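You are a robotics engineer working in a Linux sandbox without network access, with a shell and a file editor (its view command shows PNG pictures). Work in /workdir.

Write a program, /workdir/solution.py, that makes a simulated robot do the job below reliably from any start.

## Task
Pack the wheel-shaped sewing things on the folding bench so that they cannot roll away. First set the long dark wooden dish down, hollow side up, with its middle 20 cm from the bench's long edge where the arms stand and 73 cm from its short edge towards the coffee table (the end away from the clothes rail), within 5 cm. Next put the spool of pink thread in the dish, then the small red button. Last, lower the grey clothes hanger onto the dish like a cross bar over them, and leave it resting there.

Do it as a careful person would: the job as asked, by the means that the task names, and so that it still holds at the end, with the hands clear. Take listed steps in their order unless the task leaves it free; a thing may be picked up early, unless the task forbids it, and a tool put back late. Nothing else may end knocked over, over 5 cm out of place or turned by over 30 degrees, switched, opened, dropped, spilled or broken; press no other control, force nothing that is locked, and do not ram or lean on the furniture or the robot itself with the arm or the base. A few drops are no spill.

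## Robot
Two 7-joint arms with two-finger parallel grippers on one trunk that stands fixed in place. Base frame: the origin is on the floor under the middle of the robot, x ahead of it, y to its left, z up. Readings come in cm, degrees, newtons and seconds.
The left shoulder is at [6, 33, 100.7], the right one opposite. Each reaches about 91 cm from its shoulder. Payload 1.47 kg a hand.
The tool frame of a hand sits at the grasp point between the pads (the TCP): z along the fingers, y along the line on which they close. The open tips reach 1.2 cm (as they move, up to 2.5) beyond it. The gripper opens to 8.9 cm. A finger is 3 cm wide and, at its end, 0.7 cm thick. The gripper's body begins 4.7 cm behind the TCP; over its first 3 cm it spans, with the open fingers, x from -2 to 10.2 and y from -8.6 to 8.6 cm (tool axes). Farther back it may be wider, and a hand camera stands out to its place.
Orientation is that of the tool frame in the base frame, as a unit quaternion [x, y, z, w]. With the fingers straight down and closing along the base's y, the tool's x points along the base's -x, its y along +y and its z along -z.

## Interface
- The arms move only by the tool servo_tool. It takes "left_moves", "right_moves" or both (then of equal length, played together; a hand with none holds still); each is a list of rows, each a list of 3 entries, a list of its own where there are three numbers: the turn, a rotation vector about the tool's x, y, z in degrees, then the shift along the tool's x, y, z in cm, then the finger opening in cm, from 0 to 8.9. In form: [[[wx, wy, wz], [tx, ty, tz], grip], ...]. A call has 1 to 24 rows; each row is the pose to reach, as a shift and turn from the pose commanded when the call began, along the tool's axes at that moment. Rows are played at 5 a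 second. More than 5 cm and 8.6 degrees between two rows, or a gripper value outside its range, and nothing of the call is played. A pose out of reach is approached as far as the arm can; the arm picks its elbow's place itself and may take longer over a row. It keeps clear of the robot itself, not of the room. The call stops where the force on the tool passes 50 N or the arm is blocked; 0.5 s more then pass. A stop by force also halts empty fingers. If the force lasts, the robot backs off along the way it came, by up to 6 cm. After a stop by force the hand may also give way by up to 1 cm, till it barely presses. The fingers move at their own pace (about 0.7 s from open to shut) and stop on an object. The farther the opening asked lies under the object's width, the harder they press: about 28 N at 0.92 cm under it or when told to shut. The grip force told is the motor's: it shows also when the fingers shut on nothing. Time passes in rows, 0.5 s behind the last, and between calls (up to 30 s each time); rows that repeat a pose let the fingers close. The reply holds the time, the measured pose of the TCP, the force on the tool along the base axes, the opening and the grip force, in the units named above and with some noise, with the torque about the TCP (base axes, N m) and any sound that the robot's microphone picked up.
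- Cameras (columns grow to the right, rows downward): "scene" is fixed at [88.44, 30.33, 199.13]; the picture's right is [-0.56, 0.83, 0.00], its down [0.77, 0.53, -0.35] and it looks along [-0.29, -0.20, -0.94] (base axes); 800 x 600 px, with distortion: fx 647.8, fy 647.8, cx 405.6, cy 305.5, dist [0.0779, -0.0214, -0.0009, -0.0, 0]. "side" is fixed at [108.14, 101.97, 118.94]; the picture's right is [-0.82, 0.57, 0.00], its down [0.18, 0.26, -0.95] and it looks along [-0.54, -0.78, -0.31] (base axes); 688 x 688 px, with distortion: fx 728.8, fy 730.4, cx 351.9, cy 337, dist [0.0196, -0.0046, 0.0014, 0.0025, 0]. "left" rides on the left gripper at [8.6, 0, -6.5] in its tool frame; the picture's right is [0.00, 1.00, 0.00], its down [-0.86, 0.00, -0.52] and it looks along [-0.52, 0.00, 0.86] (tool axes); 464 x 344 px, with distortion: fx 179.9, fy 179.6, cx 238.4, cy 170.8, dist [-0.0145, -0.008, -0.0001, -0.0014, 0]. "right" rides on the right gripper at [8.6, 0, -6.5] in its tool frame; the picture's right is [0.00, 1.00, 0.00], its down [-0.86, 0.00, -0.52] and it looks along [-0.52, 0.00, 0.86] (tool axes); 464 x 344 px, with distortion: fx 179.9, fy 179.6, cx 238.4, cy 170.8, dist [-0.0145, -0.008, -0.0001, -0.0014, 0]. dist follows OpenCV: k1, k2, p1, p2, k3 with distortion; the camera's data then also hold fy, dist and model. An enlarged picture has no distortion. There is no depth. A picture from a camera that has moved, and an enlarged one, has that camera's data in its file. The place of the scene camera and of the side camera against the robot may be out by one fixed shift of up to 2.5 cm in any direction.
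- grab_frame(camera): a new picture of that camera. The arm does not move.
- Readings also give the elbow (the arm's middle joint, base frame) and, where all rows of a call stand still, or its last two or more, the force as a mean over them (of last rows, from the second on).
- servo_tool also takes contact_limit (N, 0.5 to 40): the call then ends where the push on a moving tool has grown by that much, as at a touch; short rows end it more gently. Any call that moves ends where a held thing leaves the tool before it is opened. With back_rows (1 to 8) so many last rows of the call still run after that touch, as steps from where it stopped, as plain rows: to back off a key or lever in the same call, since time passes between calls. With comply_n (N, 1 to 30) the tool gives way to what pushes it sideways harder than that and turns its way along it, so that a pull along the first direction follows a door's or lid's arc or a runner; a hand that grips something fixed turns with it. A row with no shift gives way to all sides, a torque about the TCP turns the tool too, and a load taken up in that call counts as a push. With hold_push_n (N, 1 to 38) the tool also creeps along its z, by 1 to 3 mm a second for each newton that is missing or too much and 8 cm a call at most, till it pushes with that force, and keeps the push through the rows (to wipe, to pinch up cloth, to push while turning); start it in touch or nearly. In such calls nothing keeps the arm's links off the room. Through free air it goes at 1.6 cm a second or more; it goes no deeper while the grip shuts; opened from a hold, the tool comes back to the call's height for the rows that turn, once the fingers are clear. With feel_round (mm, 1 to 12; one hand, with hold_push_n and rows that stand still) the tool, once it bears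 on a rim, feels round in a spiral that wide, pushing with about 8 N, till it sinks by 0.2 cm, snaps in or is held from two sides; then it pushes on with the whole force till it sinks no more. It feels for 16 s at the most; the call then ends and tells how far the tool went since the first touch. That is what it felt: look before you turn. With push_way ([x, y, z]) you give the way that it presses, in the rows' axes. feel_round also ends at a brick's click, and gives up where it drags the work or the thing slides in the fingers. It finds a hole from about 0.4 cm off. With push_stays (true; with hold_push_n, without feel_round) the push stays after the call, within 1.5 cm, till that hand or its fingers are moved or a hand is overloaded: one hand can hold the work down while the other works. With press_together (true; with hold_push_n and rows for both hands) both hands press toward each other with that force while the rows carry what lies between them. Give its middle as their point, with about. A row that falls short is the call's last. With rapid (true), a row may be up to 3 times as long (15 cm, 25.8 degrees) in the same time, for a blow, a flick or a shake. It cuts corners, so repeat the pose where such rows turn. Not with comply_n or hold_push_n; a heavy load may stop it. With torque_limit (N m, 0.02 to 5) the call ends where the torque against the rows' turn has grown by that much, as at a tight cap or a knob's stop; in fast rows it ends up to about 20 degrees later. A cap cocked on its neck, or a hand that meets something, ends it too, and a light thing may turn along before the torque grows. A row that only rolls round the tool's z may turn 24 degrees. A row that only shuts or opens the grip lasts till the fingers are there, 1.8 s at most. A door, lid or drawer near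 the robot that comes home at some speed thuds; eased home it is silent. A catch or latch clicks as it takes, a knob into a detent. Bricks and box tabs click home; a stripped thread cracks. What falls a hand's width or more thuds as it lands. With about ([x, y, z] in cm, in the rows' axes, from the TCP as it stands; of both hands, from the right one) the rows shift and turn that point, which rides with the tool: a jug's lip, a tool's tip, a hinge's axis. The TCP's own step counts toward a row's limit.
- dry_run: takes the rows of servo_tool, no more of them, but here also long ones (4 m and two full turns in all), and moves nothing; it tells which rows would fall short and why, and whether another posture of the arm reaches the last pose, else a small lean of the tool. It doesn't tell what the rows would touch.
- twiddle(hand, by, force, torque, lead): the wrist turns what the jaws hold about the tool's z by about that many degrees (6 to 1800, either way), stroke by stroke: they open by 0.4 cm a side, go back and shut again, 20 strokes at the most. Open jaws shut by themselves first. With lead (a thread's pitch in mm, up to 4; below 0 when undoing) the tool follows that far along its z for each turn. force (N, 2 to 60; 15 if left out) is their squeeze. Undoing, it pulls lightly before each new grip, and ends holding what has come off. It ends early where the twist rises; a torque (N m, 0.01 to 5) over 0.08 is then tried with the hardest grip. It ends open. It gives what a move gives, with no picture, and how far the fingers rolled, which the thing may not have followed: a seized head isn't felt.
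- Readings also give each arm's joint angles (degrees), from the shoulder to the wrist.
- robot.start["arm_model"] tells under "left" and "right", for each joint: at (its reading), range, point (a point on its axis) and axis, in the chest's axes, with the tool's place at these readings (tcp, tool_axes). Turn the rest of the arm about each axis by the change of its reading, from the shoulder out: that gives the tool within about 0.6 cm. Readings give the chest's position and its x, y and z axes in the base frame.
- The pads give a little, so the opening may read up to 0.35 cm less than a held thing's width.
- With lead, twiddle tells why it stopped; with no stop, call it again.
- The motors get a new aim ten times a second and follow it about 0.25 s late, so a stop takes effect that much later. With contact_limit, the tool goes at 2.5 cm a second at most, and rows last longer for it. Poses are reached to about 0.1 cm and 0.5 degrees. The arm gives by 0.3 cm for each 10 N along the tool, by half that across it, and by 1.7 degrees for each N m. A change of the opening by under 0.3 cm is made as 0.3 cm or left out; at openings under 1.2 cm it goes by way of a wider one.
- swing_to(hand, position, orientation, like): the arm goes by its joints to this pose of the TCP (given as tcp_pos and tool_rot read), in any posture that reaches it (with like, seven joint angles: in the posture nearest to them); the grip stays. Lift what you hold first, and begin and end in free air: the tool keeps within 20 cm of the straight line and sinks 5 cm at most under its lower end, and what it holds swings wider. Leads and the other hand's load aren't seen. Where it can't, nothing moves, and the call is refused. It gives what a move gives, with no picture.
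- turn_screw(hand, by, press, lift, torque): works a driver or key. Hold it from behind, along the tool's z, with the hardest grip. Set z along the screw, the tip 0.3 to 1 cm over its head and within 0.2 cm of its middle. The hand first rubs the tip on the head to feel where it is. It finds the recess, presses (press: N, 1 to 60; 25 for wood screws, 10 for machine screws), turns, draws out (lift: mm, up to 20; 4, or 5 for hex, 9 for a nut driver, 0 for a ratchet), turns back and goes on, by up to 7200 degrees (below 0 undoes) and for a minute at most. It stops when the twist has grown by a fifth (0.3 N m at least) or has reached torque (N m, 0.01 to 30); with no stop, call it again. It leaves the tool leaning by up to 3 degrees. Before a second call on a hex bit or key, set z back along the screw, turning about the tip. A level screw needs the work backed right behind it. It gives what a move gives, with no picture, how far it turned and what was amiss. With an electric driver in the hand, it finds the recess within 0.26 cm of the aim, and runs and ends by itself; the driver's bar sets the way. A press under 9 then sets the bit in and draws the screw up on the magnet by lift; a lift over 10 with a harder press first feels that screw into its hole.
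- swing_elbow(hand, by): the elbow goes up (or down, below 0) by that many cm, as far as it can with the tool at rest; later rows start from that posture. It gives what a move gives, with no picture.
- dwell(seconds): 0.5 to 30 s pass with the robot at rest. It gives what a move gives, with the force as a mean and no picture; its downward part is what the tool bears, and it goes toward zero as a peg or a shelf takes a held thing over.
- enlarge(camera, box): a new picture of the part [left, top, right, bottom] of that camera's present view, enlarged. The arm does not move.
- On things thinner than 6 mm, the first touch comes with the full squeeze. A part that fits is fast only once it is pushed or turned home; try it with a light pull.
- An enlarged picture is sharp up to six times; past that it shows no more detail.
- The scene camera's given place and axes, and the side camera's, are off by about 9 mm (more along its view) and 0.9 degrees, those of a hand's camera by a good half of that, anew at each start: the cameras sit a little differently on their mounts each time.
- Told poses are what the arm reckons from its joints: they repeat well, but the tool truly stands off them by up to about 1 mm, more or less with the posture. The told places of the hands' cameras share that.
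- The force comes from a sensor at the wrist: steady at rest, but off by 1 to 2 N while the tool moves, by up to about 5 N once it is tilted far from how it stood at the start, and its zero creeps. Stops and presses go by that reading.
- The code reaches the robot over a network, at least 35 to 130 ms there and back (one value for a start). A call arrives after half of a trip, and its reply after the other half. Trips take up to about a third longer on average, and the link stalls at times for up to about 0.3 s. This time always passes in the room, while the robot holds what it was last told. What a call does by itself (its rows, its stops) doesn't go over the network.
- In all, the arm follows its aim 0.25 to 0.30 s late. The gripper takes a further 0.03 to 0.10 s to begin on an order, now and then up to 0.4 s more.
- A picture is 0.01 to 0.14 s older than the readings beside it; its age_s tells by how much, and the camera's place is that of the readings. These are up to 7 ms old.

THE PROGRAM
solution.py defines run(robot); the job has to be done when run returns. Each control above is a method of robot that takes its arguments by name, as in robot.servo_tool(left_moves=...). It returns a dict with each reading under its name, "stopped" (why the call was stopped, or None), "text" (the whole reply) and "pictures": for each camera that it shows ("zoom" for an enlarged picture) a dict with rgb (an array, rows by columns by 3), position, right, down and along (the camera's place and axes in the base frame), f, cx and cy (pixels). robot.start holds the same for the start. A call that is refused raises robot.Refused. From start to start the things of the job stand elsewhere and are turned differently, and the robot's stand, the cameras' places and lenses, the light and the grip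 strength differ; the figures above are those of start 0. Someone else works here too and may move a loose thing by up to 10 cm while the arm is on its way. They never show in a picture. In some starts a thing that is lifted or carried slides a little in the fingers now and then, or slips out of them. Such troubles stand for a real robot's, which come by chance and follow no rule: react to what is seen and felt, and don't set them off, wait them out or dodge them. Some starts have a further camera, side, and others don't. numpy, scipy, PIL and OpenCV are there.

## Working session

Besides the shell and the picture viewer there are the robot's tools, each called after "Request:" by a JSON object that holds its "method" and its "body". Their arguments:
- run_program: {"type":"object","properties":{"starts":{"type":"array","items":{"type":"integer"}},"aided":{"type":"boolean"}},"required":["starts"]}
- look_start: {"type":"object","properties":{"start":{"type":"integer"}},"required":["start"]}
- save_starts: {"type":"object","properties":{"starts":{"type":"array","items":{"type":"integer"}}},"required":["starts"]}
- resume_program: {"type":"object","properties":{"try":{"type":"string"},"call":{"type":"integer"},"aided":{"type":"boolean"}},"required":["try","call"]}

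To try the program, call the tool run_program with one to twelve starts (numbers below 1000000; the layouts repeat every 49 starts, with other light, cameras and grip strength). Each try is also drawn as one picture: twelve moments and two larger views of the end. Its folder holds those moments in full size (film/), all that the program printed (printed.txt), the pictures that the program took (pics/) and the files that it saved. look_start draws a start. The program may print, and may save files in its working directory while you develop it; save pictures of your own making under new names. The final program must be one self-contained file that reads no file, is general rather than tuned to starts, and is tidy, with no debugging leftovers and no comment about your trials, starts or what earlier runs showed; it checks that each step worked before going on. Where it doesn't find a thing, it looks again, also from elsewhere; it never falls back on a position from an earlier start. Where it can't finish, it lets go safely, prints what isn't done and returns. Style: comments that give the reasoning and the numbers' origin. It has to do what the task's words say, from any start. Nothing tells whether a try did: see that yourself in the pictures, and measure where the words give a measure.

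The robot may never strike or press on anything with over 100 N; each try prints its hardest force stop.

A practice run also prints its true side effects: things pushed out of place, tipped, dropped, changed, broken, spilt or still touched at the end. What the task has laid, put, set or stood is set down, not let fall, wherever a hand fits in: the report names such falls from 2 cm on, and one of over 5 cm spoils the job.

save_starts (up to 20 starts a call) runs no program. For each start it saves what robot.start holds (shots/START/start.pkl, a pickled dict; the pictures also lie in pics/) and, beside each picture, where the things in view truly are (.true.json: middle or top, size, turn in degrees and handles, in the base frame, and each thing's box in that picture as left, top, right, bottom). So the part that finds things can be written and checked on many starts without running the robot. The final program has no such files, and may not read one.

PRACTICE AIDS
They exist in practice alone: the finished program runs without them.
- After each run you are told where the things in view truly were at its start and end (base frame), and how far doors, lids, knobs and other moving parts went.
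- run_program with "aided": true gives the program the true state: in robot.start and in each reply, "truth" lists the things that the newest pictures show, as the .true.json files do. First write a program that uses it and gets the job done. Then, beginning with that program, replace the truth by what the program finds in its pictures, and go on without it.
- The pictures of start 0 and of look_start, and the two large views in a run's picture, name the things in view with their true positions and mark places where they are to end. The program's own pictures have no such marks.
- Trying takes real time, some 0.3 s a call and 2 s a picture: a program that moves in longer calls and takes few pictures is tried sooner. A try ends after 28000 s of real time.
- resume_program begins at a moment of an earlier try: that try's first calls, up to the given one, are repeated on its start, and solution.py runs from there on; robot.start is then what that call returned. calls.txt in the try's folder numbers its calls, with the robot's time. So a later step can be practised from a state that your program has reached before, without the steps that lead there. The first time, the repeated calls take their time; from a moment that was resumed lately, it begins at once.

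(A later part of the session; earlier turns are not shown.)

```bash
        """The easiest way to take a thing and leave it in one of the target poses, or None."""
        at_source = self.surroundings(thing, thing.on_dish and not source, poses)
        at_target = self.surroundings(thing, on_dish, poses_after or poses)
        best = Plan(np.inf, None, None, None, None)
        for grip in sorted(thing.grips(), key=lambda grip: grip.cost):
            for hand in hands or self.hands:
                if grip.cost >= best.cost:
                    break
                takes = [(self.pose_cost(hand, thing, grip, pose, at_source), pose)
                         for pose in thing.twins(source or thing.pose)]
                cost, taken = min(takes, key=lambda entry: entry[0])
                for extra, target in targets if cost < np.inf else []:
                    # Past 150 degrees the short way round may lead through the last joint's stop.
                    angle = taken.apart(target)[1]
                    total = grip.cost + cost + extra + 0.05 * angle
                    if angle < 150 and total < best.cost:
                        total += self.pose_cost(hand, thing, grip, target, at_target)
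                        if total < best.cost:
                            best = Plan(total, hand, grip, taken, target)
        return best if best.hand else None

    def places_in_dish(self, thing, dish):
        """Poses for a thing in or on the dish, each with what speaks against it."""
        dish = min(self.dish.twins(dish), key=lambda twin: -twin.R[1, 0])  # x toward the left
        if thing is self.hanger:
            # Crosswise, its bar on both rims and its hook on the rising floor, which leaves it level.
            way = np.sign(dish.inverse()(self.spool.pose.p)[0] - dish.inverse()(self.button.pose.p)[0]) or 1
            middle = np.clip(dish.inverse()(self.spool.pose.p)[0] - way * SPOOL_AT, -2.5, 2.5)
            bar = middle + way * BAR_AT
            return [(0, dish @ level((bar, 0, dish_inside(bar, 7.0) + ROD_RADIUS), -90 * way))]
        along = SPOOL_AT
        if thing is self.button:
            spool = dish.inverse()(self.spool.pose.p)[0] if self.spool.on_dish else SPOOL_AT
            along = spool + BUTTON_AT * (1 if spool > -2 else -1) * (1.15 if self.spool.lying else 1)
        rest = dish @ thing.resting(along * X, dish_inside(along, 1.0), thing.lying)
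        places = [(0, twin) for twin in thing.twins(rest)]
        if thing is self.button:
            # It may be put down aslant, a little higher, where the arm needs that to reach.
            places += [(0.7 * tilt, twin.shifted(0.015 * tilt * UP) @ Pose(R=turn(-tilt * Y)))
                       for tilt in (10, 20, 30) for _, twin in places]
        return places

    def dish_plan(self, goal, poses=None):
        return self.plan(self.dish, [(0, twin) for twin in self.dish.twins(goal)], False, poses=poses)

    def packing_plan(self, thing, source=None, poses=None):
        """From the bench into the dish, with the dish where it is or where `poses` has it."""
        dish = (poses or {}).get(self.dish, self.dish.pose)
        return self.plan(thing, self.places_in_dish(thing, dish), True, source, poses)

    def in_the_way(self, thing, pose):
        """Whether a thing at this pose hinders the dish's move, or would be hard to get at afterwards."""
        other = self.button if thing is self.spool else self.spool
        if cKDTree(self.dish.points(self.goal)[:, :2]).query(pose.p[:2])[0] < 4.0:
            return True
        if self.dish_misses() > 0:
            free, hindered = (self.dish_plan(self.goal, {other: None, thing: at}) for at in (None, pose))
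            if free and (not hindered or hindered.cost > free.cost + 10):
                return True
        packing = self.packing_plan(thing, pose, {self.dish: self.goal, other: None})
        return not packing or packing.cost > 50

    def parking_plan(self, thing):
        """To the nearest bare spot that is out of the way, and from which it is easy to pack."""
        if not self.plan(thing, [(0, twin) for twin in thing.twins(thing.pose)], thing.on_dish):
            return None
        others = cKDTree(self.surroundings(thing)[0][:, :2])
        for point in self.bare_spots(thing.pose.p)[:400]:
            pose = thing.resting(point, self.bench.height, thing.lying, heading(self.bench.frame.R[:, 1]))
            if others.query(point[:2])[0] > 4.5 and not self.in_the_way(thing, pose):
                plan = self.plan(thing, [(0, twin) for twin in thing.twins(pose)], False)
                if plan:
                    return plan
        return None

    def route(self, thing, grip, start, end):
        """Waypoints that keep hand and load low, but 1.5 cm and more over all that is in between."""
        obstacles = self.surroundings(thing)[0]
        tree, boxes, load = cKDTree(obstacles), hand_boxes(grip.width), grip.tool.inverse()(thing.cloud)
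        distance, angle = start.apart(end)
        count = int(max(distance / 1.5, angle / 4)) + 2
        tools = [start.toward(end, share) for share in np.linspace(0, 1, count)]
        margin = 1.5 if isinstance(thing, Wheel) else 2.2  # long things sag at their ends

        def blocked(tool):
            return hand_gap(tool, boxes, obstacles) < 1.2 or tree.query(tool(load))[0].min() < margin

        lifts = np.array([next((lift + 0.5 for lift in np.arange(14, thing.lift, -0.5) if blocked(tool.shifted(lift * UP))),
                               thing.lift) for tool in tools])
        steps_apart = np.maximum(abs(np.arange(count) - np.arange(count)[:, None]) - 1, 0)
        lifts = (lifts - steps_apart).max(1)  # rise ahead of time, by 1 cm a step
        return [tool.shifted(lift * UP) for tool, lift in zip(tools, lifts)]

    # ---- moving things

    def withdraw(self, hand, by):
        hand.follow([hand.pose.shifted(by)], pace=1.5)
        hand.follow([self.aloft(hand, hand.pose)])

    def transfer(self, thing, plan, on_dish):
        plan = self.approach(thing, plan, on_dish)
        self.take(thing, plan)
        self.put(thing, plan, on_dish)

    def approach(self, thing, plan, on_dish):
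        """Go to wait before the thing, looking on the way until it lies where the plan has it."""
        hand = plan.hand
        self.home(self.right if hand is self.left else self.left)
        if thing is self.dish:
            hand.swing(self.lookout(hand, thing.pose.p[1], thing.pose.p[0] - 1, self.bench.height + 33, 25))
            plan = self.check(thing, plan, on_dish)[0]
        tool = plan.source @ plan.grip.tool
        hand.swing(self.aloft(hand, tool.shifted(thing.way_back(tool))))
        hand.opening = plan.grip.opening
        for near in (False, True, True, True):
            tool = plan.source @ plan.grip.tool
            waiting = tool.shifted(thing.way_back(tool))
            if near:
                if hand.pose.apart(waiting)[0] > 2:
                    hand.follow([self.aloft(hand, hand.pose), self.aloft(hand, waiting)])
                hand.follow([waiting], pace=2.0)
            elif thing is self.dish:
                continue  # tilted and high up, the camera looks past the dish
            plan, moved = self.check(thing, plan, on_dish)
            if near and moved < 0.8:
                return plan
        raise Setback(f"the {thing.name} does not keep still")

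    def check(self, thing, plan, on_dish):
        """Look at the thing with the hand that is to take it; gives the plan for where it is now, and the shift."""
        before, lying = thing.pose, getattr(thing, "lying", None)
        if not thing.look_closer([plan.hand.look()], self.bench, self.dish):
            raise Setback(f"the {thing.name} is no longer where it was")
        if isinstance(thing, Wheel) and not thing.lying:
            source = Pose(thing.pose.p, plan.source.R)
        else:
            source = min(thing.twins(thing.pose), key=lambda twin: twin.apart(plan.source)[1])
        moved, angle = (source @ plan.grip.tool).apart(plan.source @ plan.grip.tool)
        if moved > 2 or angle > 12 or lying != getattr(thing, "lying", None):
            raise Setback(f"the {thing.name} has been moved")
        return plan._replace(source=source), moved

    def take(self, thing, plan):
        hand, grip = plan.hand, plan.grip
        tool = plan.source @ grip.tool
        hand.follow([tool.shifted(thing.way_back(tool))], pace=1.0)
        try:
            if thing.flat:
                if hand.feel(tool.shifted(-0.6 * UP), force=2.5) > 1.6:
                    raise Setback(f"the fingers met something over the {thing.name}")
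                hand.follow([hand.pose.shifted(0.05 * UP)])
            elif hand.feel(tool) > 0.8:
                raise Setback(f"the fingers met something beside the {thing.name}")
            hand.fingers(grip.width - 1.0)  # 0.92 cm under its width gives the full squeeze
            if not -0.4 < hand.width - grip.width < 0.6:
                raise Setback(f"the fingers did not close on the {thing.name}")
        except Setback:
            self.failed.append(tool)
            hand.fingers(grip.opening)
            self.withdraw(hand, thing.way_back(tool))
            raise
        hand.load = grip._replace(tool=plan.source.inverse() @ hand.pose, width=min(hand.width, grip.width))

    def put(self, thing, plan, on_dish):
        hand, target = plan.hand, plan.target
        grip = plan.grip if thing is self.dish else hand.load
        route = self.route(thing, grip, hand.pose, target @ grip.tool)
        if thing is self.dish:
            # Tipping the hand back by as much as the dish hangs carries it level.
            sag = Dish.SAG + 60 - angle_between(grip.tool.R[:, 2], -UP)
            route = [tool @ Pose(R=turn(grip.tool.R.T @ (sag * X))) for tool in route]
        hand.follow(route[:1], pace=1.0)
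        hand.follow(route[1:], pace=2.0)
        if on_dish:
            target, grip = self.aim(thing, hand, target, grip)
        tool = target @ grip.tool
        above = Pose(np.r_[tool.p[:2], max(hand.pose.p[2], tool.p[2] + thing.lift)], tool.R)
        hand.follow([above], pace=1.0)
        if thing is self.dish:
            left = hand.feel(tool, force=12.0)  # enough to rock it down onto both ends of its skids
        else:
            left = hand.feel(tool.shifted(-0.8 * UP), force=1.5, pace=0.2) - 0.8
        if left > 1.5:
            raise Setback(f"the {thing.name} met something on the way down")
        hand.load = None
        hand.fingers(grip.opening - 0.5 * thing.flat)
        self.withdraw(hand, thing.way_back(hand.pose))

    def aim(self, thing, hand, target, grip):
        """Over the dish, see where exactly it is and how the load sits in the fingers."""
        views = [hand.look(), (self.right if hand is self.left else self.left).look()]
        dish, met = self.dish.refine(views, self.dish.pose)
        if met < 0.4:
            raise Setback("the dish is no longer where it was")
        target = dish @ self.dish.pose.inverse() @ target
        self.dish.pose = dish
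        if thing is self.hanger:
            held, met = thing.refine(views, hand.pose @ grip.tool.inverse(), free=True)
            if met > 0.45:
                grip = grip._replace(tool=held.inverse() @ hand.pose)
        return target, grip

    def let_go(self):
        """Set down whatever is still held, right below, and raise both hands."""
        for hand in self.hands:
            if hand.load and hand.width > hand.load.width - 0.4:
                opening, hand.load = hand.load.opening, None
                hand.feel(Pose(np.r_[hand.pose.p[:2], self.bench.height + 2], hand.pose.R), force=6.0)
                hand.fingers(opening)
                self.withdraw(hand, -5 * hand.pose.R[:, 2])
            hand.load = None
            if self.bench and hand.pose.p[2] < self.bench.height + SWING_HEIGHT - 1:
                tilted = angle_between(hand.pose.R[:, 2], -UP) > 40
                self.withdraw(hand, -3 * hand.pose.R[:, 2] if tilted else 3 * UP)

    # ---- deciding

    def dish_misses(self):
        """By how much the dish is too far off; while it is empty, well within the tolerance is asked."""
        packed = self.spool.on_dish or self.hanger.on_dish
        return np.linalg.norm((self.dish.pose.p - self.goal.p)[:2]) - (TOLERANCE - 0.8 if packed else TOLERANCE / 2)

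    def hanger_rests(self):
        """Across the dish, about level, clear of the bench, with spool and button under its span."""
        pose = self.hanger.pose
        under = pose.inverse()([self.spool.pose.p, self.button.pose.p])
        return (self.hanger.on_dish and self.dish.covers(pose(HANGER_MIDDLE), 2)
                and abs(pose.R[:, 0] @ self.dish.pose.R[:, 0]) < 0.5
                and self.hanger.points()[:, 2].min() > self.bench.height + 1.5
                and np.all((under[:, 1] > -1) & (under[:, 1] < 15)))

    def open_steps(self):
        done = {"set the dish at its place": self.dish_misses() <= 0,
                "put the spool in the dish": self.spool.on_dish,
                "put the button in the dish": self.button.on_dish,
                "lay the hanger across the dish": self.hanger_rests()}
        return [step for step, is_done in done.items() if not is_done]

    def next_move(self):
        """The thing to move next, how, and whether it goes onto the dish."""
        if self.dish_misses() > 0:
            for thing in (self.spool, self.button):
                if not thing.on_dish and self.in_the_way(thing, thing.pose):
                    plan = self.parking_plan(thing)
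                    if plan:
                        return thing, plan, False
            return self.dish, self.dish_plan(self.goal), False
        for thing in (self.spool, self.button):
            if not thing.on_dish:
                plan = self.packing_plan(thing)
                return (thing, plan, True) if plan else (thing, self.parking_plan(thing), False)
        return self.hanger, self.packing_plan(self.hanger), True

    def work(self):
        self.survey()
        for _ in range(20):
            self.find_all()
            if not self.open_steps():
                return
            thing, plan, on_dish = self.next_move()
            if not plan:
                raise DeadEnd(f"there is no way to move the {thing.name}")
            try:
                self.transfer(thing, plan, on_dish)
            except Setback as setback:
                print(f"Looking again: {setback}.")
                self.let_go()


def run(robot):
    job = Job(robot)
    try:
        job.work()
        print("Done.")
    except (DeadEnd, Setback) as reason:
        job.let_go()
        print("Not done:", reason)
E
cat > dev/hooks.py <<'E'


# ===== development hooks =====
import pickle as _pk, time as _tm, traceback as _tb
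_LOG=[]; _BRIEF=[]
def _f(p): return np.round(p,2).tolist()
def _truth(job,name):
    return next((t for t in job.link.readings.get('truth',[]) if name in t['name']),None)
def _desc(job,t):
    if t.pose is None: return t.name+' None'
    p=t.pose((0,10.75,0)) if t.name=='hanger' else t.pose.p
    s=f"{t.name} {_f(p)} yaw {heading(t.pose.R[:,0 if not getattr(t,'lying',0) else 2]):.1f}"
    if t.name=='hanger': s+=f' tilt {angle_between(t.pose.R[:,2],UP):.1f} flat {t.flat}'
    if t.on_dish: s+=' ON'
    if getattr(t,'lying',0): s+=' LYING'
    if hasattr(t,'score'): s+=f' sc {t.score:.2f}'
    tr=_truth(job,t.name)
    if tr: s+=f" | err {_f(p[:2]-tr['centre'][:2])} z {tr['centre'][2]} yaw {tr['yaw']} tilt {tr['tilt']}"
    return s
def _wrap(cls,name,after):
    old=getattr(cls,name)
    def new(self,*a,**k):
        t=_tm.process_time(); r=old(self,*a,**k); after(self,r,_tm.process_time()-t,*a,**k); return r
    setattr(cls,name,new)
_N=[0]
def _call(self,r,dt,control,**k):
    _N[0]+=1
    if control=='grab_frame':
        c=k['camera']; P=r['pictures'][c]
        _LOG.append(dict(n=_N[0],side=c,jpg=cv2.imencode('.png',P['rgb'])[1],pic={a:b for a,b in P.items() if a!='rgb'},p=r[c+'_tcp_pos'],q=r[c+'_tool_rot'],w=r[c+'_grip_width'],truth=r.get('truth')))
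        print(f'   #{_N[0]} pic {c}'); return
    h=k.get('hand') or ('left' if 'left_moves' in k else 'right'); L=self.readings
    R=Rotation.from_quat(L[h+'_tool_rot']).as_matrix()
    ex=''
    job=_J[0]; hd=job.left if h=='left' else job.right
    if hd.load and 'truth' in r and _J[1]:
        tr=_truth(job,_J[1].name)
        if tr: ex=f" held {_f(hd.pose.inverse()(tr['centre']))} tilt {tr['tilt']}"
    print(f"   #{_N[0]} t{L['time_s']} {control[:5]} {h} {L[h+'_tcp_pos']} yaw {heading(R[:,0]):.0f} tilt {angle_between(R[:,2],-UP):.0f} F{L[h+'_contact_force']} w{L[h+'_grip_width']} q{[round(a) for a in L[h+'_joint angles']]}{ex} {(r['stopped'] or '')[:90]}")
_J=[None,None]
_wrap(Link,'call',_call)
_wrap(Job,'find_all',lambda s,r,dt,*a:print(f'FOUND ({dt:.1f}s)\n  '+'\n  '.join(_desc(s,t) for t in s.things)))
_wrap(Job,'survey',lambda s,r,dt:print(f'BENCH ({dt:.1f}s)',_f(s.bench.frame.p),round(heading(s.bench.frame.R[:,0]),2),'goal',_f(s.goal.p),[(_f(h.mount.p),_f(rotation_vector(h.mount.R))) for h in s.hands]))
_wrap(Job,'touch_bench',lambda s,r,dt:print('TOUCH',round(r,2),'stereo',s.bench.height))
def _nm(s,r,dt):
    t,p,on=r; _J[1]=t
    if p: a=p.source@p.grip.tool; b=p.target@p.grip.tool; print(f'PLAN ({dt:.1f}s) {t.name} {p.hand.side} cost {p.cost:.0f} from {_f(a.p)} yaw {heading(a.R[:,0]):.0f} tilt {angle_between(a.R[:,2],-UP):.0f} to {_f(b.p)} yaw {heading(b.R[:,0]):.0f} tilt {angle_between(b.R[:,2],-UP):.0f} on {on}')
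    _BRIEF.append(t.name[0].upper() if on else t.name[0])
_wrap(Job,'next_move',_nm)
_wrap(Job,'check',lambda s,r,dt,t,*a:print('  CHECK',_desc(s,t),'moved',round(r[1],2)))
_wrap(Job,'aim',lambda s,r,dt,t,h,tg,g:print('  AIM',_desc(s,s.dish),'grip change',_f(r[1].tool.apart(g.tool))))
_osnap=snap
def snap(views,pose,shape,*a,**k):
    r=_osnap(views,pose,shape,*a,**k); print(f'    snap {len(shape.points)} met {r[1]:.2f} shift {_f(r[0].apart(pose))}'); return r
_oi=Job.__init__
def _init(s,robot): _oi(s,robot); _J[0]=s
Job.__init__=_init
_os=Setback.__init__
def _si(s,m): _os(s,m); _BRIEF.append('['+m[:70]+']')
Setback.__init__=_si
_run=run
def run(robot):
    import sys,io,contextlib
    buf=io.StringIO()
    try:
        with contextlib.redirect_stdout(buf): _run(robot)
    except Exception: buf.write(_tb.format_exc()); raise
    finally:
        open('log.txt','w').write(buf.getvalue())
        _pk.dump((dict(robot.start),_LOG),open('views.pkl','wb'))
        print(' '.join(_BRIEF),'=>',buf.getvalue().strip().split('\n')[-1][:200])
E
cat > dev/mk.sh <<'E'
cd /workdir; cat src/*.py > main.py
if [ "$1" = clean ]; then cp main.py solution.py; else cat main.py dev/hooks.py $1 > solution.py; fi
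python3 -c "import ast;ast.parse(open('solution.py').read())"
E
sh dev/mk.sh; python3 -c "import main"
```

```text
(no output)
```

Request:
{"method": "run_program", "body": {"starts": [0], "aided": true}}

```text
start 0: the program crashed; ended at 7 s after 3 calls; force stops 0; side effects: none; picture: runs/007_start0/film.png
truly, at the start (base frame, cm): wooden dish middle [65.6, 50.9, 80.6], turned -90.0 degrees; front of the bench top [65.0, 0.0, 76.0], turned -90.0 degrees; thread spool middle [69.3, 10.6, 78.1], turned 26.0 degrees; button middle [63.0, 8.0, 76.2], turned 135.0 degrees; clothes hanger middle [59.2, -40.0, 76.4], turned -90.0 degrees
truly, at the end (base frame, cm): wooden dish middle [65.6, 50.9, 80.6], turned -90.0 degrees; front of the bench top [65.0, 0.0, 76.0], turned -90.0 degrees; thread spool middle [69.3, 10.6, 78.1], turned 26.0 degrees; button middle [63.0, 8.0, 76.2], turned 135.0 degrees; clothes hanger middle [59.2, -40.0, 76.4], turned -90.0 degrees
 => KeyError: 'left_tcp_pos'
Traceback (most recent call last):
  File "solution.py", line 1350, in run
    with contextlib.redirect_stdout(buf): _run(robot)
                                          ~~~~^^^^^^^
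  File "solution.py", line 1280, in run
    job.work()
    ~~~~~~~~^^
  File "solution.py", line 1262, in work
    self.survey()
    ~~~~~~~~~~~^^
  File "solution.py", line 1307, in new
    t=_tm.process_time(); r=old(self,*a,**k); after(self,r,_tm.process_time()-t,*a,**k); return r
                            ~~~^^^^^^^^^^^^^
  File "solution.py", line 925, in survey
    views = self.overview()
  File "solution.py", line 916, in overview
    return [self.left.look(), self.right.look(), self.look_from(self.right, 0.0)]
            ~~~~~~~~~~~~~~^^
  File "solution.py", line 783, in look
    view = View(self.link.call("grab_frame", camera=self.side)["pictures"][self.side], self.pose, self.width)
                ~~~~~~~~~~~~~~^^^^^^^^^^^^^^^^^^^^^^^^^^^^^^^^
  File "solution.py", line 1307, in new
    t=_tm.process_time(); r=old(self,*a,**k); after(self,r,_tm.process_time()-t,*a,**k); return r
                                              ~~~~~^^^^^^^^^^^^^^^^^^^^^^^^^^^^^^^^^^^^
  File "solution.py", line 1314, in _call
    _LOG.append(dict(n=_N[0],side=c,jpg=cv2.imencode('.png',P['rgb'])[1],pic={a:b for a,b in P.items() if a!='rgb'},p=r[c+'_tcp_pos'],q=r[c+'_tool_rot'],w=r[c+'_grip_width'],truth=r.get('truth')))
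                                                                                                                      ~^^^^^^^^^^^^^^
KeyError: 'left_tcp_pos'
```

```bash
cd /workdir && ls && cat dev/mk.sh && cat dev/hooks.py && cat src/a_geometry.py
```

```text
dev
main.py
pics
runs
shots
solution.py
src
start0
cd /workdir; cat src/*.py > main.py
if [ "$1" = clean ]; then cp main.py solution.py; else cat main.py dev/hooks.py $1 > solution.py; fi
python3 -c "import ast;ast.parse(open('solution.py').read())"


# ===== development hooks =====
import pickle as _pk, time as _tm, traceback as _tb
_LOG=[]; _BRIEF=[]
def _f(p): return np.round(p,2).tolist()
def _truth(job,name):
    return next((t for t in job.link.readings.get('truth',[]) if name in t['name']),None)
def _desc(job,t):
    if t.pose is None: return t.name+' None'
    p=t.pose((0,10.75,0)) if t.name=='hanger' else t.pose.p
    s=f"{t.name} {_f(p)} yaw {heading(t.pose.R[:,0 if not getattr(t,'lying',0) else 2]):.1f}"
    if t.name=='hanger': s+=f' tilt {angle_between(t.pose.R[:,2],UP):.1f} flat {t.flat}'
    if t.on_dish: s+=' ON'
    if getattr(t,'lying',0): s+=' LYING'
    if hasattr(t,'score'): s+=f' sc {t.score:.2f}'
    tr=_truth(job,t.name)
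    if tr: s+=f" | err {_f(p[:2]-tr['centre'][:2])} z {tr['centre'][2]} yaw {tr['yaw']} tilt {tr['tilt']}"
    return s
def _wrap(cls,name,after):
    old=getattr(cls,name)
    def new(self,*a,**k):
        t=_tm.process_time(); r=old(self,*a,**k); after(self,r,_tm.process_time()-t,*a,**k); return r
    setattr(cls,name,new)
_N=[0]
def _call(self,r,dt,control,**k):
    _N[0]+=1
    if control=='grab_frame':
        c=k['camera']; P=r['pictures'][c]
        _LOG.append(dict(n=_N[0],side=c,jpg=cv2.imencode('.png',P['rgb'])[1],pic={a:b for a,b in P.items() if a!='rgb'},p=r[c+'_tcp_pos'],q=r[c+'_tool_rot'],w=r[c+'_grip_width'],truth=r.get('truth')))
        print(f'   #{_N[0]} pic {c}'); return
    h=k.get('hand') or ('left' if 'left_moves' in k else 'right'); L=self.readings
    R=Rotation.from_quat(L[h+'_tool_rot']).as_matrix()
    ex=''
    job=_J[0]; hd=job.left if h=='left' else job.right
    if hd.load and 'truth' in r and _J[1]:
        tr=_truth(job,_J[1].name)
        if tr: ex=f" held {_f(hd.pose.inverse()(tr['centre']))} tilt {tr['tilt']}"
    print(f"   #{_N[0]} t{L['time_s']} {control[:5]} {h} {L[h+'_tcp_pos']} yaw {heading(R[:,0]):.0f} tilt {angle_between(R[:,2],-UP):.0f} F{L[h+'_contact_force']} w{L[h+'_grip_width']} q{[round(a) for a in L[h+'_joint angles']]}{ex} {(r['stopped'] or '')[:90]}")
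_J=[None,None]
_wrap(Link,'call',_call)
_wrap(Job,'find_all',lambda s,r,dt,*a:print(f'FOUND ({dt:.1f}s)\n  '+'\n  '.join(_desc(s,t) for t in s.things)))
_wrap(Job,'survey',lambda s,r,dt:print(f'BENCH ({dt:.1f}s)',_f(s.bench.frame.p),round(heading(s.bench.frame.R[:,0]),2),'goal',_f(s.goal.p),[(_f(h.mount.p),_f(rotation_vector(h.mount.R))) for h in s.hands]))
_wrap(Job,'touch_bench',lambda s,r,dt:print('TOUCH',round(r,2),'stereo',s.bench.height))
def _nm(s,r,dt):
    t,p,on=r; _J[1]=t
    if p: a=p.source@p.grip.tool; b=p.target@p.grip.tool; print(f'PLAN ({dt:.1f}s) {t.name} {p.hand.side} cost {p.cost:.0f} from {_f(a.p)} yaw {heading(a.R[:,0]):.0f} tilt {angle_between(a.R[:,2],-UP):.0f} to {_f(b.p)} yaw {heading(b.R[:,0]):.0f} tilt {angle_between(b.R[:,2],-UP):.0f} on {on}')
    _BRIEF.append(t.name[0].upper() if on else t.name[0])
_wrap(Job,'next_move',_nm)
_wrap(Job,'check',lambda s,r,dt,t,*a:print('  CHECK',_desc(s,t),'moved',round(r[1],2)))
_wrap(Job,'aim',lambda s,r,dt,t,h,tg,g:print('  AIM',_desc(s,s.dish),'grip change',_f(r[1].tool.apart(g.tool))))
_osnap=snap
def snap(views,pose,shape,*a,**k):
    r=_osnap(views,pose,shape,*a,**k); print(f'    snap {len(shape.points)} met {r[1]:.2f} shift {_f(r[0].apart(pose))}'); return r
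_oi=Job.__init__
def _init(s,robot): _oi(s,robot); _J[0]=s
Job.__init__=_init
_os=Setback.__init__
def _si(s,m): _os(s,m); _BRIEF.append('['+m[:70]+']')
Setback.__init__=_si
_run=run
def run(robot):
    import sys,io,contextlib
    buf=io.StringIO()
    try:
        with contextlib.redirect_stdout(buf): _run(robot)
    except Exception: buf.write(_tb.format_exc()); raise
    finally:
        open('log.txt','w').write(buf.getvalue())
        _pk.dump((dict(robot.start),_LOG),open('views.pkl','wb'))
        print(' '.join(_BRIEF),'=>',buf.getvalue().strip().split('\n')[-1][:200])
"""Set the wooden dish at its place, put spool and button in, lay the hanger across.

The program works in rounds: it looks the bench over with the two hand cameras, does the
first step that the pictures show to be still open, and looks again. So a slip, or a thing
that somebody has moved, only leads to that step being done anew.

Units are cm, degrees and newtons, in the robot's base frame unless said otherwise.
"""
from collections import namedtuple

import cv2
import numpy as np
from scipy import ndimage
from scipy.optimize import least_squares, minimize
from scipy.spatial import cKDTree
from scipy.spatial.transform import Rotation

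# The task's measures for the dish's middle.
FROM_LONG_EDGE, FROM_SHORT_EDGE, TOLERANCE = 20.0, 73.0, 5.0

X, Y, UP = np.eye(3)


class Setback(Exception):
    """A step went wrong in a way that a fresh look and another go may mend."""


class DeadEnd(Exception):
    """The job cannot be carried on."""


# ------------------------------------------------------------------ geometry

def unit(v):
    return v / np.linalg.norm(v, axis=-1, keepdims=True)


def turn(rotation_vector):
    return Rotation.from_rotvec(rotation_vector, degrees=True).as_matrix()


def rotation_vector(matrix):
    return Rotation.from_matrix(matrix).as_rotvec(degrees=True)


def heading(v):
    return np.degrees(np.arctan2(v[1], v[0]))


def angle_between(a, b):
    return np.degrees(np.arccos(np.clip(unit(a) @ unit(b), -1, 1)))


def ramp(value, low, high):
    """0 at `low`, 1 at `high`, straight in between."""
    return np.clip((value - low) / (high - low), 0, 1)


class Pose:
    """A frame with origin p and axes R. Calling it takes points out of that frame."""

    def __init__(self, p=(0, 0, 0), R=np.eye(3)):
        self.p, self.R = np.array(p, float), R

    def __call__(self, points):
        return np.asarray(points) @ self.R.T + self.p

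    def __matmul__(self, other):
        return Pose(self(other.p), self.R @ other.R)

    def inverse(self):
        return Pose(-self.p @ self.R, self.R.T)

    def shifted(self, by):
        return Pose(self.p + by, self.R)

    def nudged(self, by):
        """Shifted by by[:3] and turned by by[3:] about its own origin."""
        return Pose(self.p + by[:3], turn(by[3:]) @ self.R)

    def toward(self, other, share):
        return self.nudged(share * np.r_[other.p - self.p, rotation_vector(other.R @ self.R.T)])

    def apart(self, other):
        """Distance and angle to another pose."""
        return np.linalg.norm(other.p - self.p), np.linalg.norm(rotation_vector(other.R @ self.R.T))


def level(p, yaw=0.0):
    return Pose(p, turn(yaw * UP))


def pointing_down(yaw, tilt):
    """Tool axes with the camera's side toward `yaw` and the fingers leaning that way by `tilt`."""
    return turn(yaw * UP) @ turn(-tilt * Y) @ turn(180 * X)


# Points on a thing's edges or rods, and the way the edge runs at each. Seen in a picture,
# an edge runs with its dark side on the right.
Outline = namedtuple("Outline", "points tangents")


def outline(lines, spacing):
    points, tangents = [], []
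    for line in lines:
        for a, b in zip(np.array(line[:-1], float), np.array(line[1:], float)):
            n = max(1, round(np.linalg.norm(b - a) / spacing))
            points += [a + (b - a) * (i + 0.5) / n for i in range(n)]
            tangents += [unit(b - a)] * n
    return Outline(np.array(points), np.array(tangents))


# ------------------------------------------------------------------ shapes

FULL_OPEN = 8.9
FINGER_HALF_WIDTH = 1.5


def tip_reach(width):
    """How far the fingertips stand beyond the TCP, as gauged against a flat top."""
    return np.interp(width, [0, 2, 3, 4, 5, 7, FULL_OPEN], [2.4, 2.46, 2.42, 2.34, 2.19, 1.8, 1.13])


def hand_boxes(width):
    """Boxes (low corner, high corner) round the +y half of a hand, in the tool frame."""
    tip, pad = tip_reach(width), width / 2
    return np.array([
        [[-1.5, pad, tip - 1.7], [1.5, pad + 0.8, tip]],              # fingertip
        [[-1.5, pad, tip - 4.0], [1.5, pad + 1.4, tip - 1.7]],        # finger
        [[-1.8, pad - 0.3, tip - 5.8], [1.8, pad + 3.0, tip - 4.0]],  # knuckle
        [[-2.0, 0.0, -8.0], [2.0, pad + 4.5, tip - 5.8]],             # linkage
        [[-4.0, 0.0, -25.0], [4.0, 6.5, -6.5]],                       # body
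        [[0.0, 0.0, -12.0], [10.4, 2.5, -4.6]],                       # camera on its stalk
    ])


def corners(box):
    return np.stack(np.meshgrid(*box.T), -1).reshape(-1, 3)


def hand_gap(tool, boxes, points):
    """The least distance from the hand's boxes to the points."""
    local = tool.inverse()(points)[:, None]
    local[..., 1] = abs(local[..., 1])
    outside = np.maximum(np.maximum(boxes[:, 0] - local, local - boxes[:, 1]), 0)
    return np.sqrt((outside ** 2).sum(-1).min(initial=np.inf))


def finger_outline():
    """The edges of the wide-open fingers that the hand's own camera sees against the room."""
    pad, tip = 4.44, 1.13
    lines = np.array([
        [(1.5, pad + 0.25, tip), (1.5, pad + 0.65, tip)],   # end
        [(1.5, pad + 0.78, 0.9), (1.5, pad + 0.78, -0.2)],  # back, thin part
        [(1.5, pad + 0.88, -0.8), (1.5, pad + 0.88, -2.4)],  # back, thick part
        [(-1.1, pad, 1.09), (1.1, pad, 1.09)],              # pad, lower edge
        [(-1.38, pad, -3.0), (-1.38, pad, 0.6)],            # pad, far edge
    ])
    return outline(list(lines) + list(lines[:, ::-1] * [1, -1, 1]), 0.2)


# The dish's frame has its origin on the bench under its middle and x along its length.
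# It is 43 by 12.4 cm and 9.3 cm high at its ends; the curves below are fitted to its rim
# and floor. It stands on two skids that lie 5 cm to either side of the middle.
DISH_HALF_LENGTH, DISH_WALL = 21.45, 0.5


def dish_half_width(x):
    t = np.minimum((x / DISH_HALF_LENGTH) ** 2, 1)
    return 6.14 - 2.27 * t - 1.24 * t ** 2


def dish_inside(x, y):
    """Height of the dish's inner face over the bench."""
    t = np.minimum((x / DISH_HALF_LENGTH) ** 2, 1)
    floor, rim = 2.1 + 7.5 * t - 1.4 * t ** 2, 3.95 + 6.5 * t - 1.15 * t ** 2
    return floor + (rim - floor) * np.minimum((y / dish_half_width(x)) ** 2, 1)


def dish_points(along, across):
    """Points of the inner face, given as shares (-1 to 1) of half length and half width."""
    along, across = np.broadcast_arrays(along, across)
    x = along.ravel() * DISH_HALF_LENGTH
    y = across.ravel() * dish_half_width(x)
    return np.c_[x, y, dish_inside(x, y)]


def dish_outline():
    # The edge seen against the bench is the middle of the wall's thickness.
    half = np.r_[dish_points(np.linspace(-1, 1, 31), 1), dish_points(1, np.linspace(0.8, -1, 7))]
    half -= DISH_WALL / 2 * UP
    return outline([half, half * [-1, -1, 1]], 1.0)


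def dish_cloud():
    face = dish_points(np.linspace(-1, 1, 37)[:, None], np.linspace(-1, 1, 11))
    skids = [(x, y, 0.0) for x in (-5, 5) for y in np.arange(-4, 4.1)]
    return np.r_[face, skids]


# The hanger's frame has its origin in the middle of its straight bar, x along that bar and
# y toward the hook. It is 43 by 22.2 cm, of rod 0.7 cm thick; these are the rod's bends.
ROD_RADIUS, HANGER_MIDDLE = 0.35, np.array([0, 6.0, 0])
HANGER_HALF = np.array([(0, 0, 0), (19.5, 0, 0), (20.6, 0.55, 0), (21.15, 1.6, 0), (20.85, 2.7, 0),
                        (20.0, 3.3, 0), (3.6, 11.9, 0), (0, 13.0, 0)])
HANGER_HOOK = [(0, 13, 0), (0, 15.6, 0), (-2, 17.8, 0), (-2.45, 19.1, 0), (-2.1, 20.4, 0), (-1, 21.3, 0),
               (1, 21.3, 0), (2.1, 20.4, 0), (2.5, 18.6, 0)]

# Spool (2.8 by 4.3 cm) and button (2.2 by 0.4 cm) as stacks of discs about their middle:
# radius, bottom, top, and whether the disc is white rather than of the thing's own colour.
SPOOL_DISCS = [(1.4, -2.15, -1.8, True), (1.22, -1.8, 1.8, False), (1.4, 1.8, 2.15, True)]
BUTTON_DISCS = [(1.08, -0.2, 0.2, False)]
CIRCLE = np.array([turn(a * UP) @ X for a in range(0, 360, 20)])

FINGERS, DISH_RIM = finger_outline(), dish_outline()
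HANGER_RODS = outline([HANGER_HALF, HANGER_HALF * [-1, 1, 1], HANGER_HOOK], 1.0)
```

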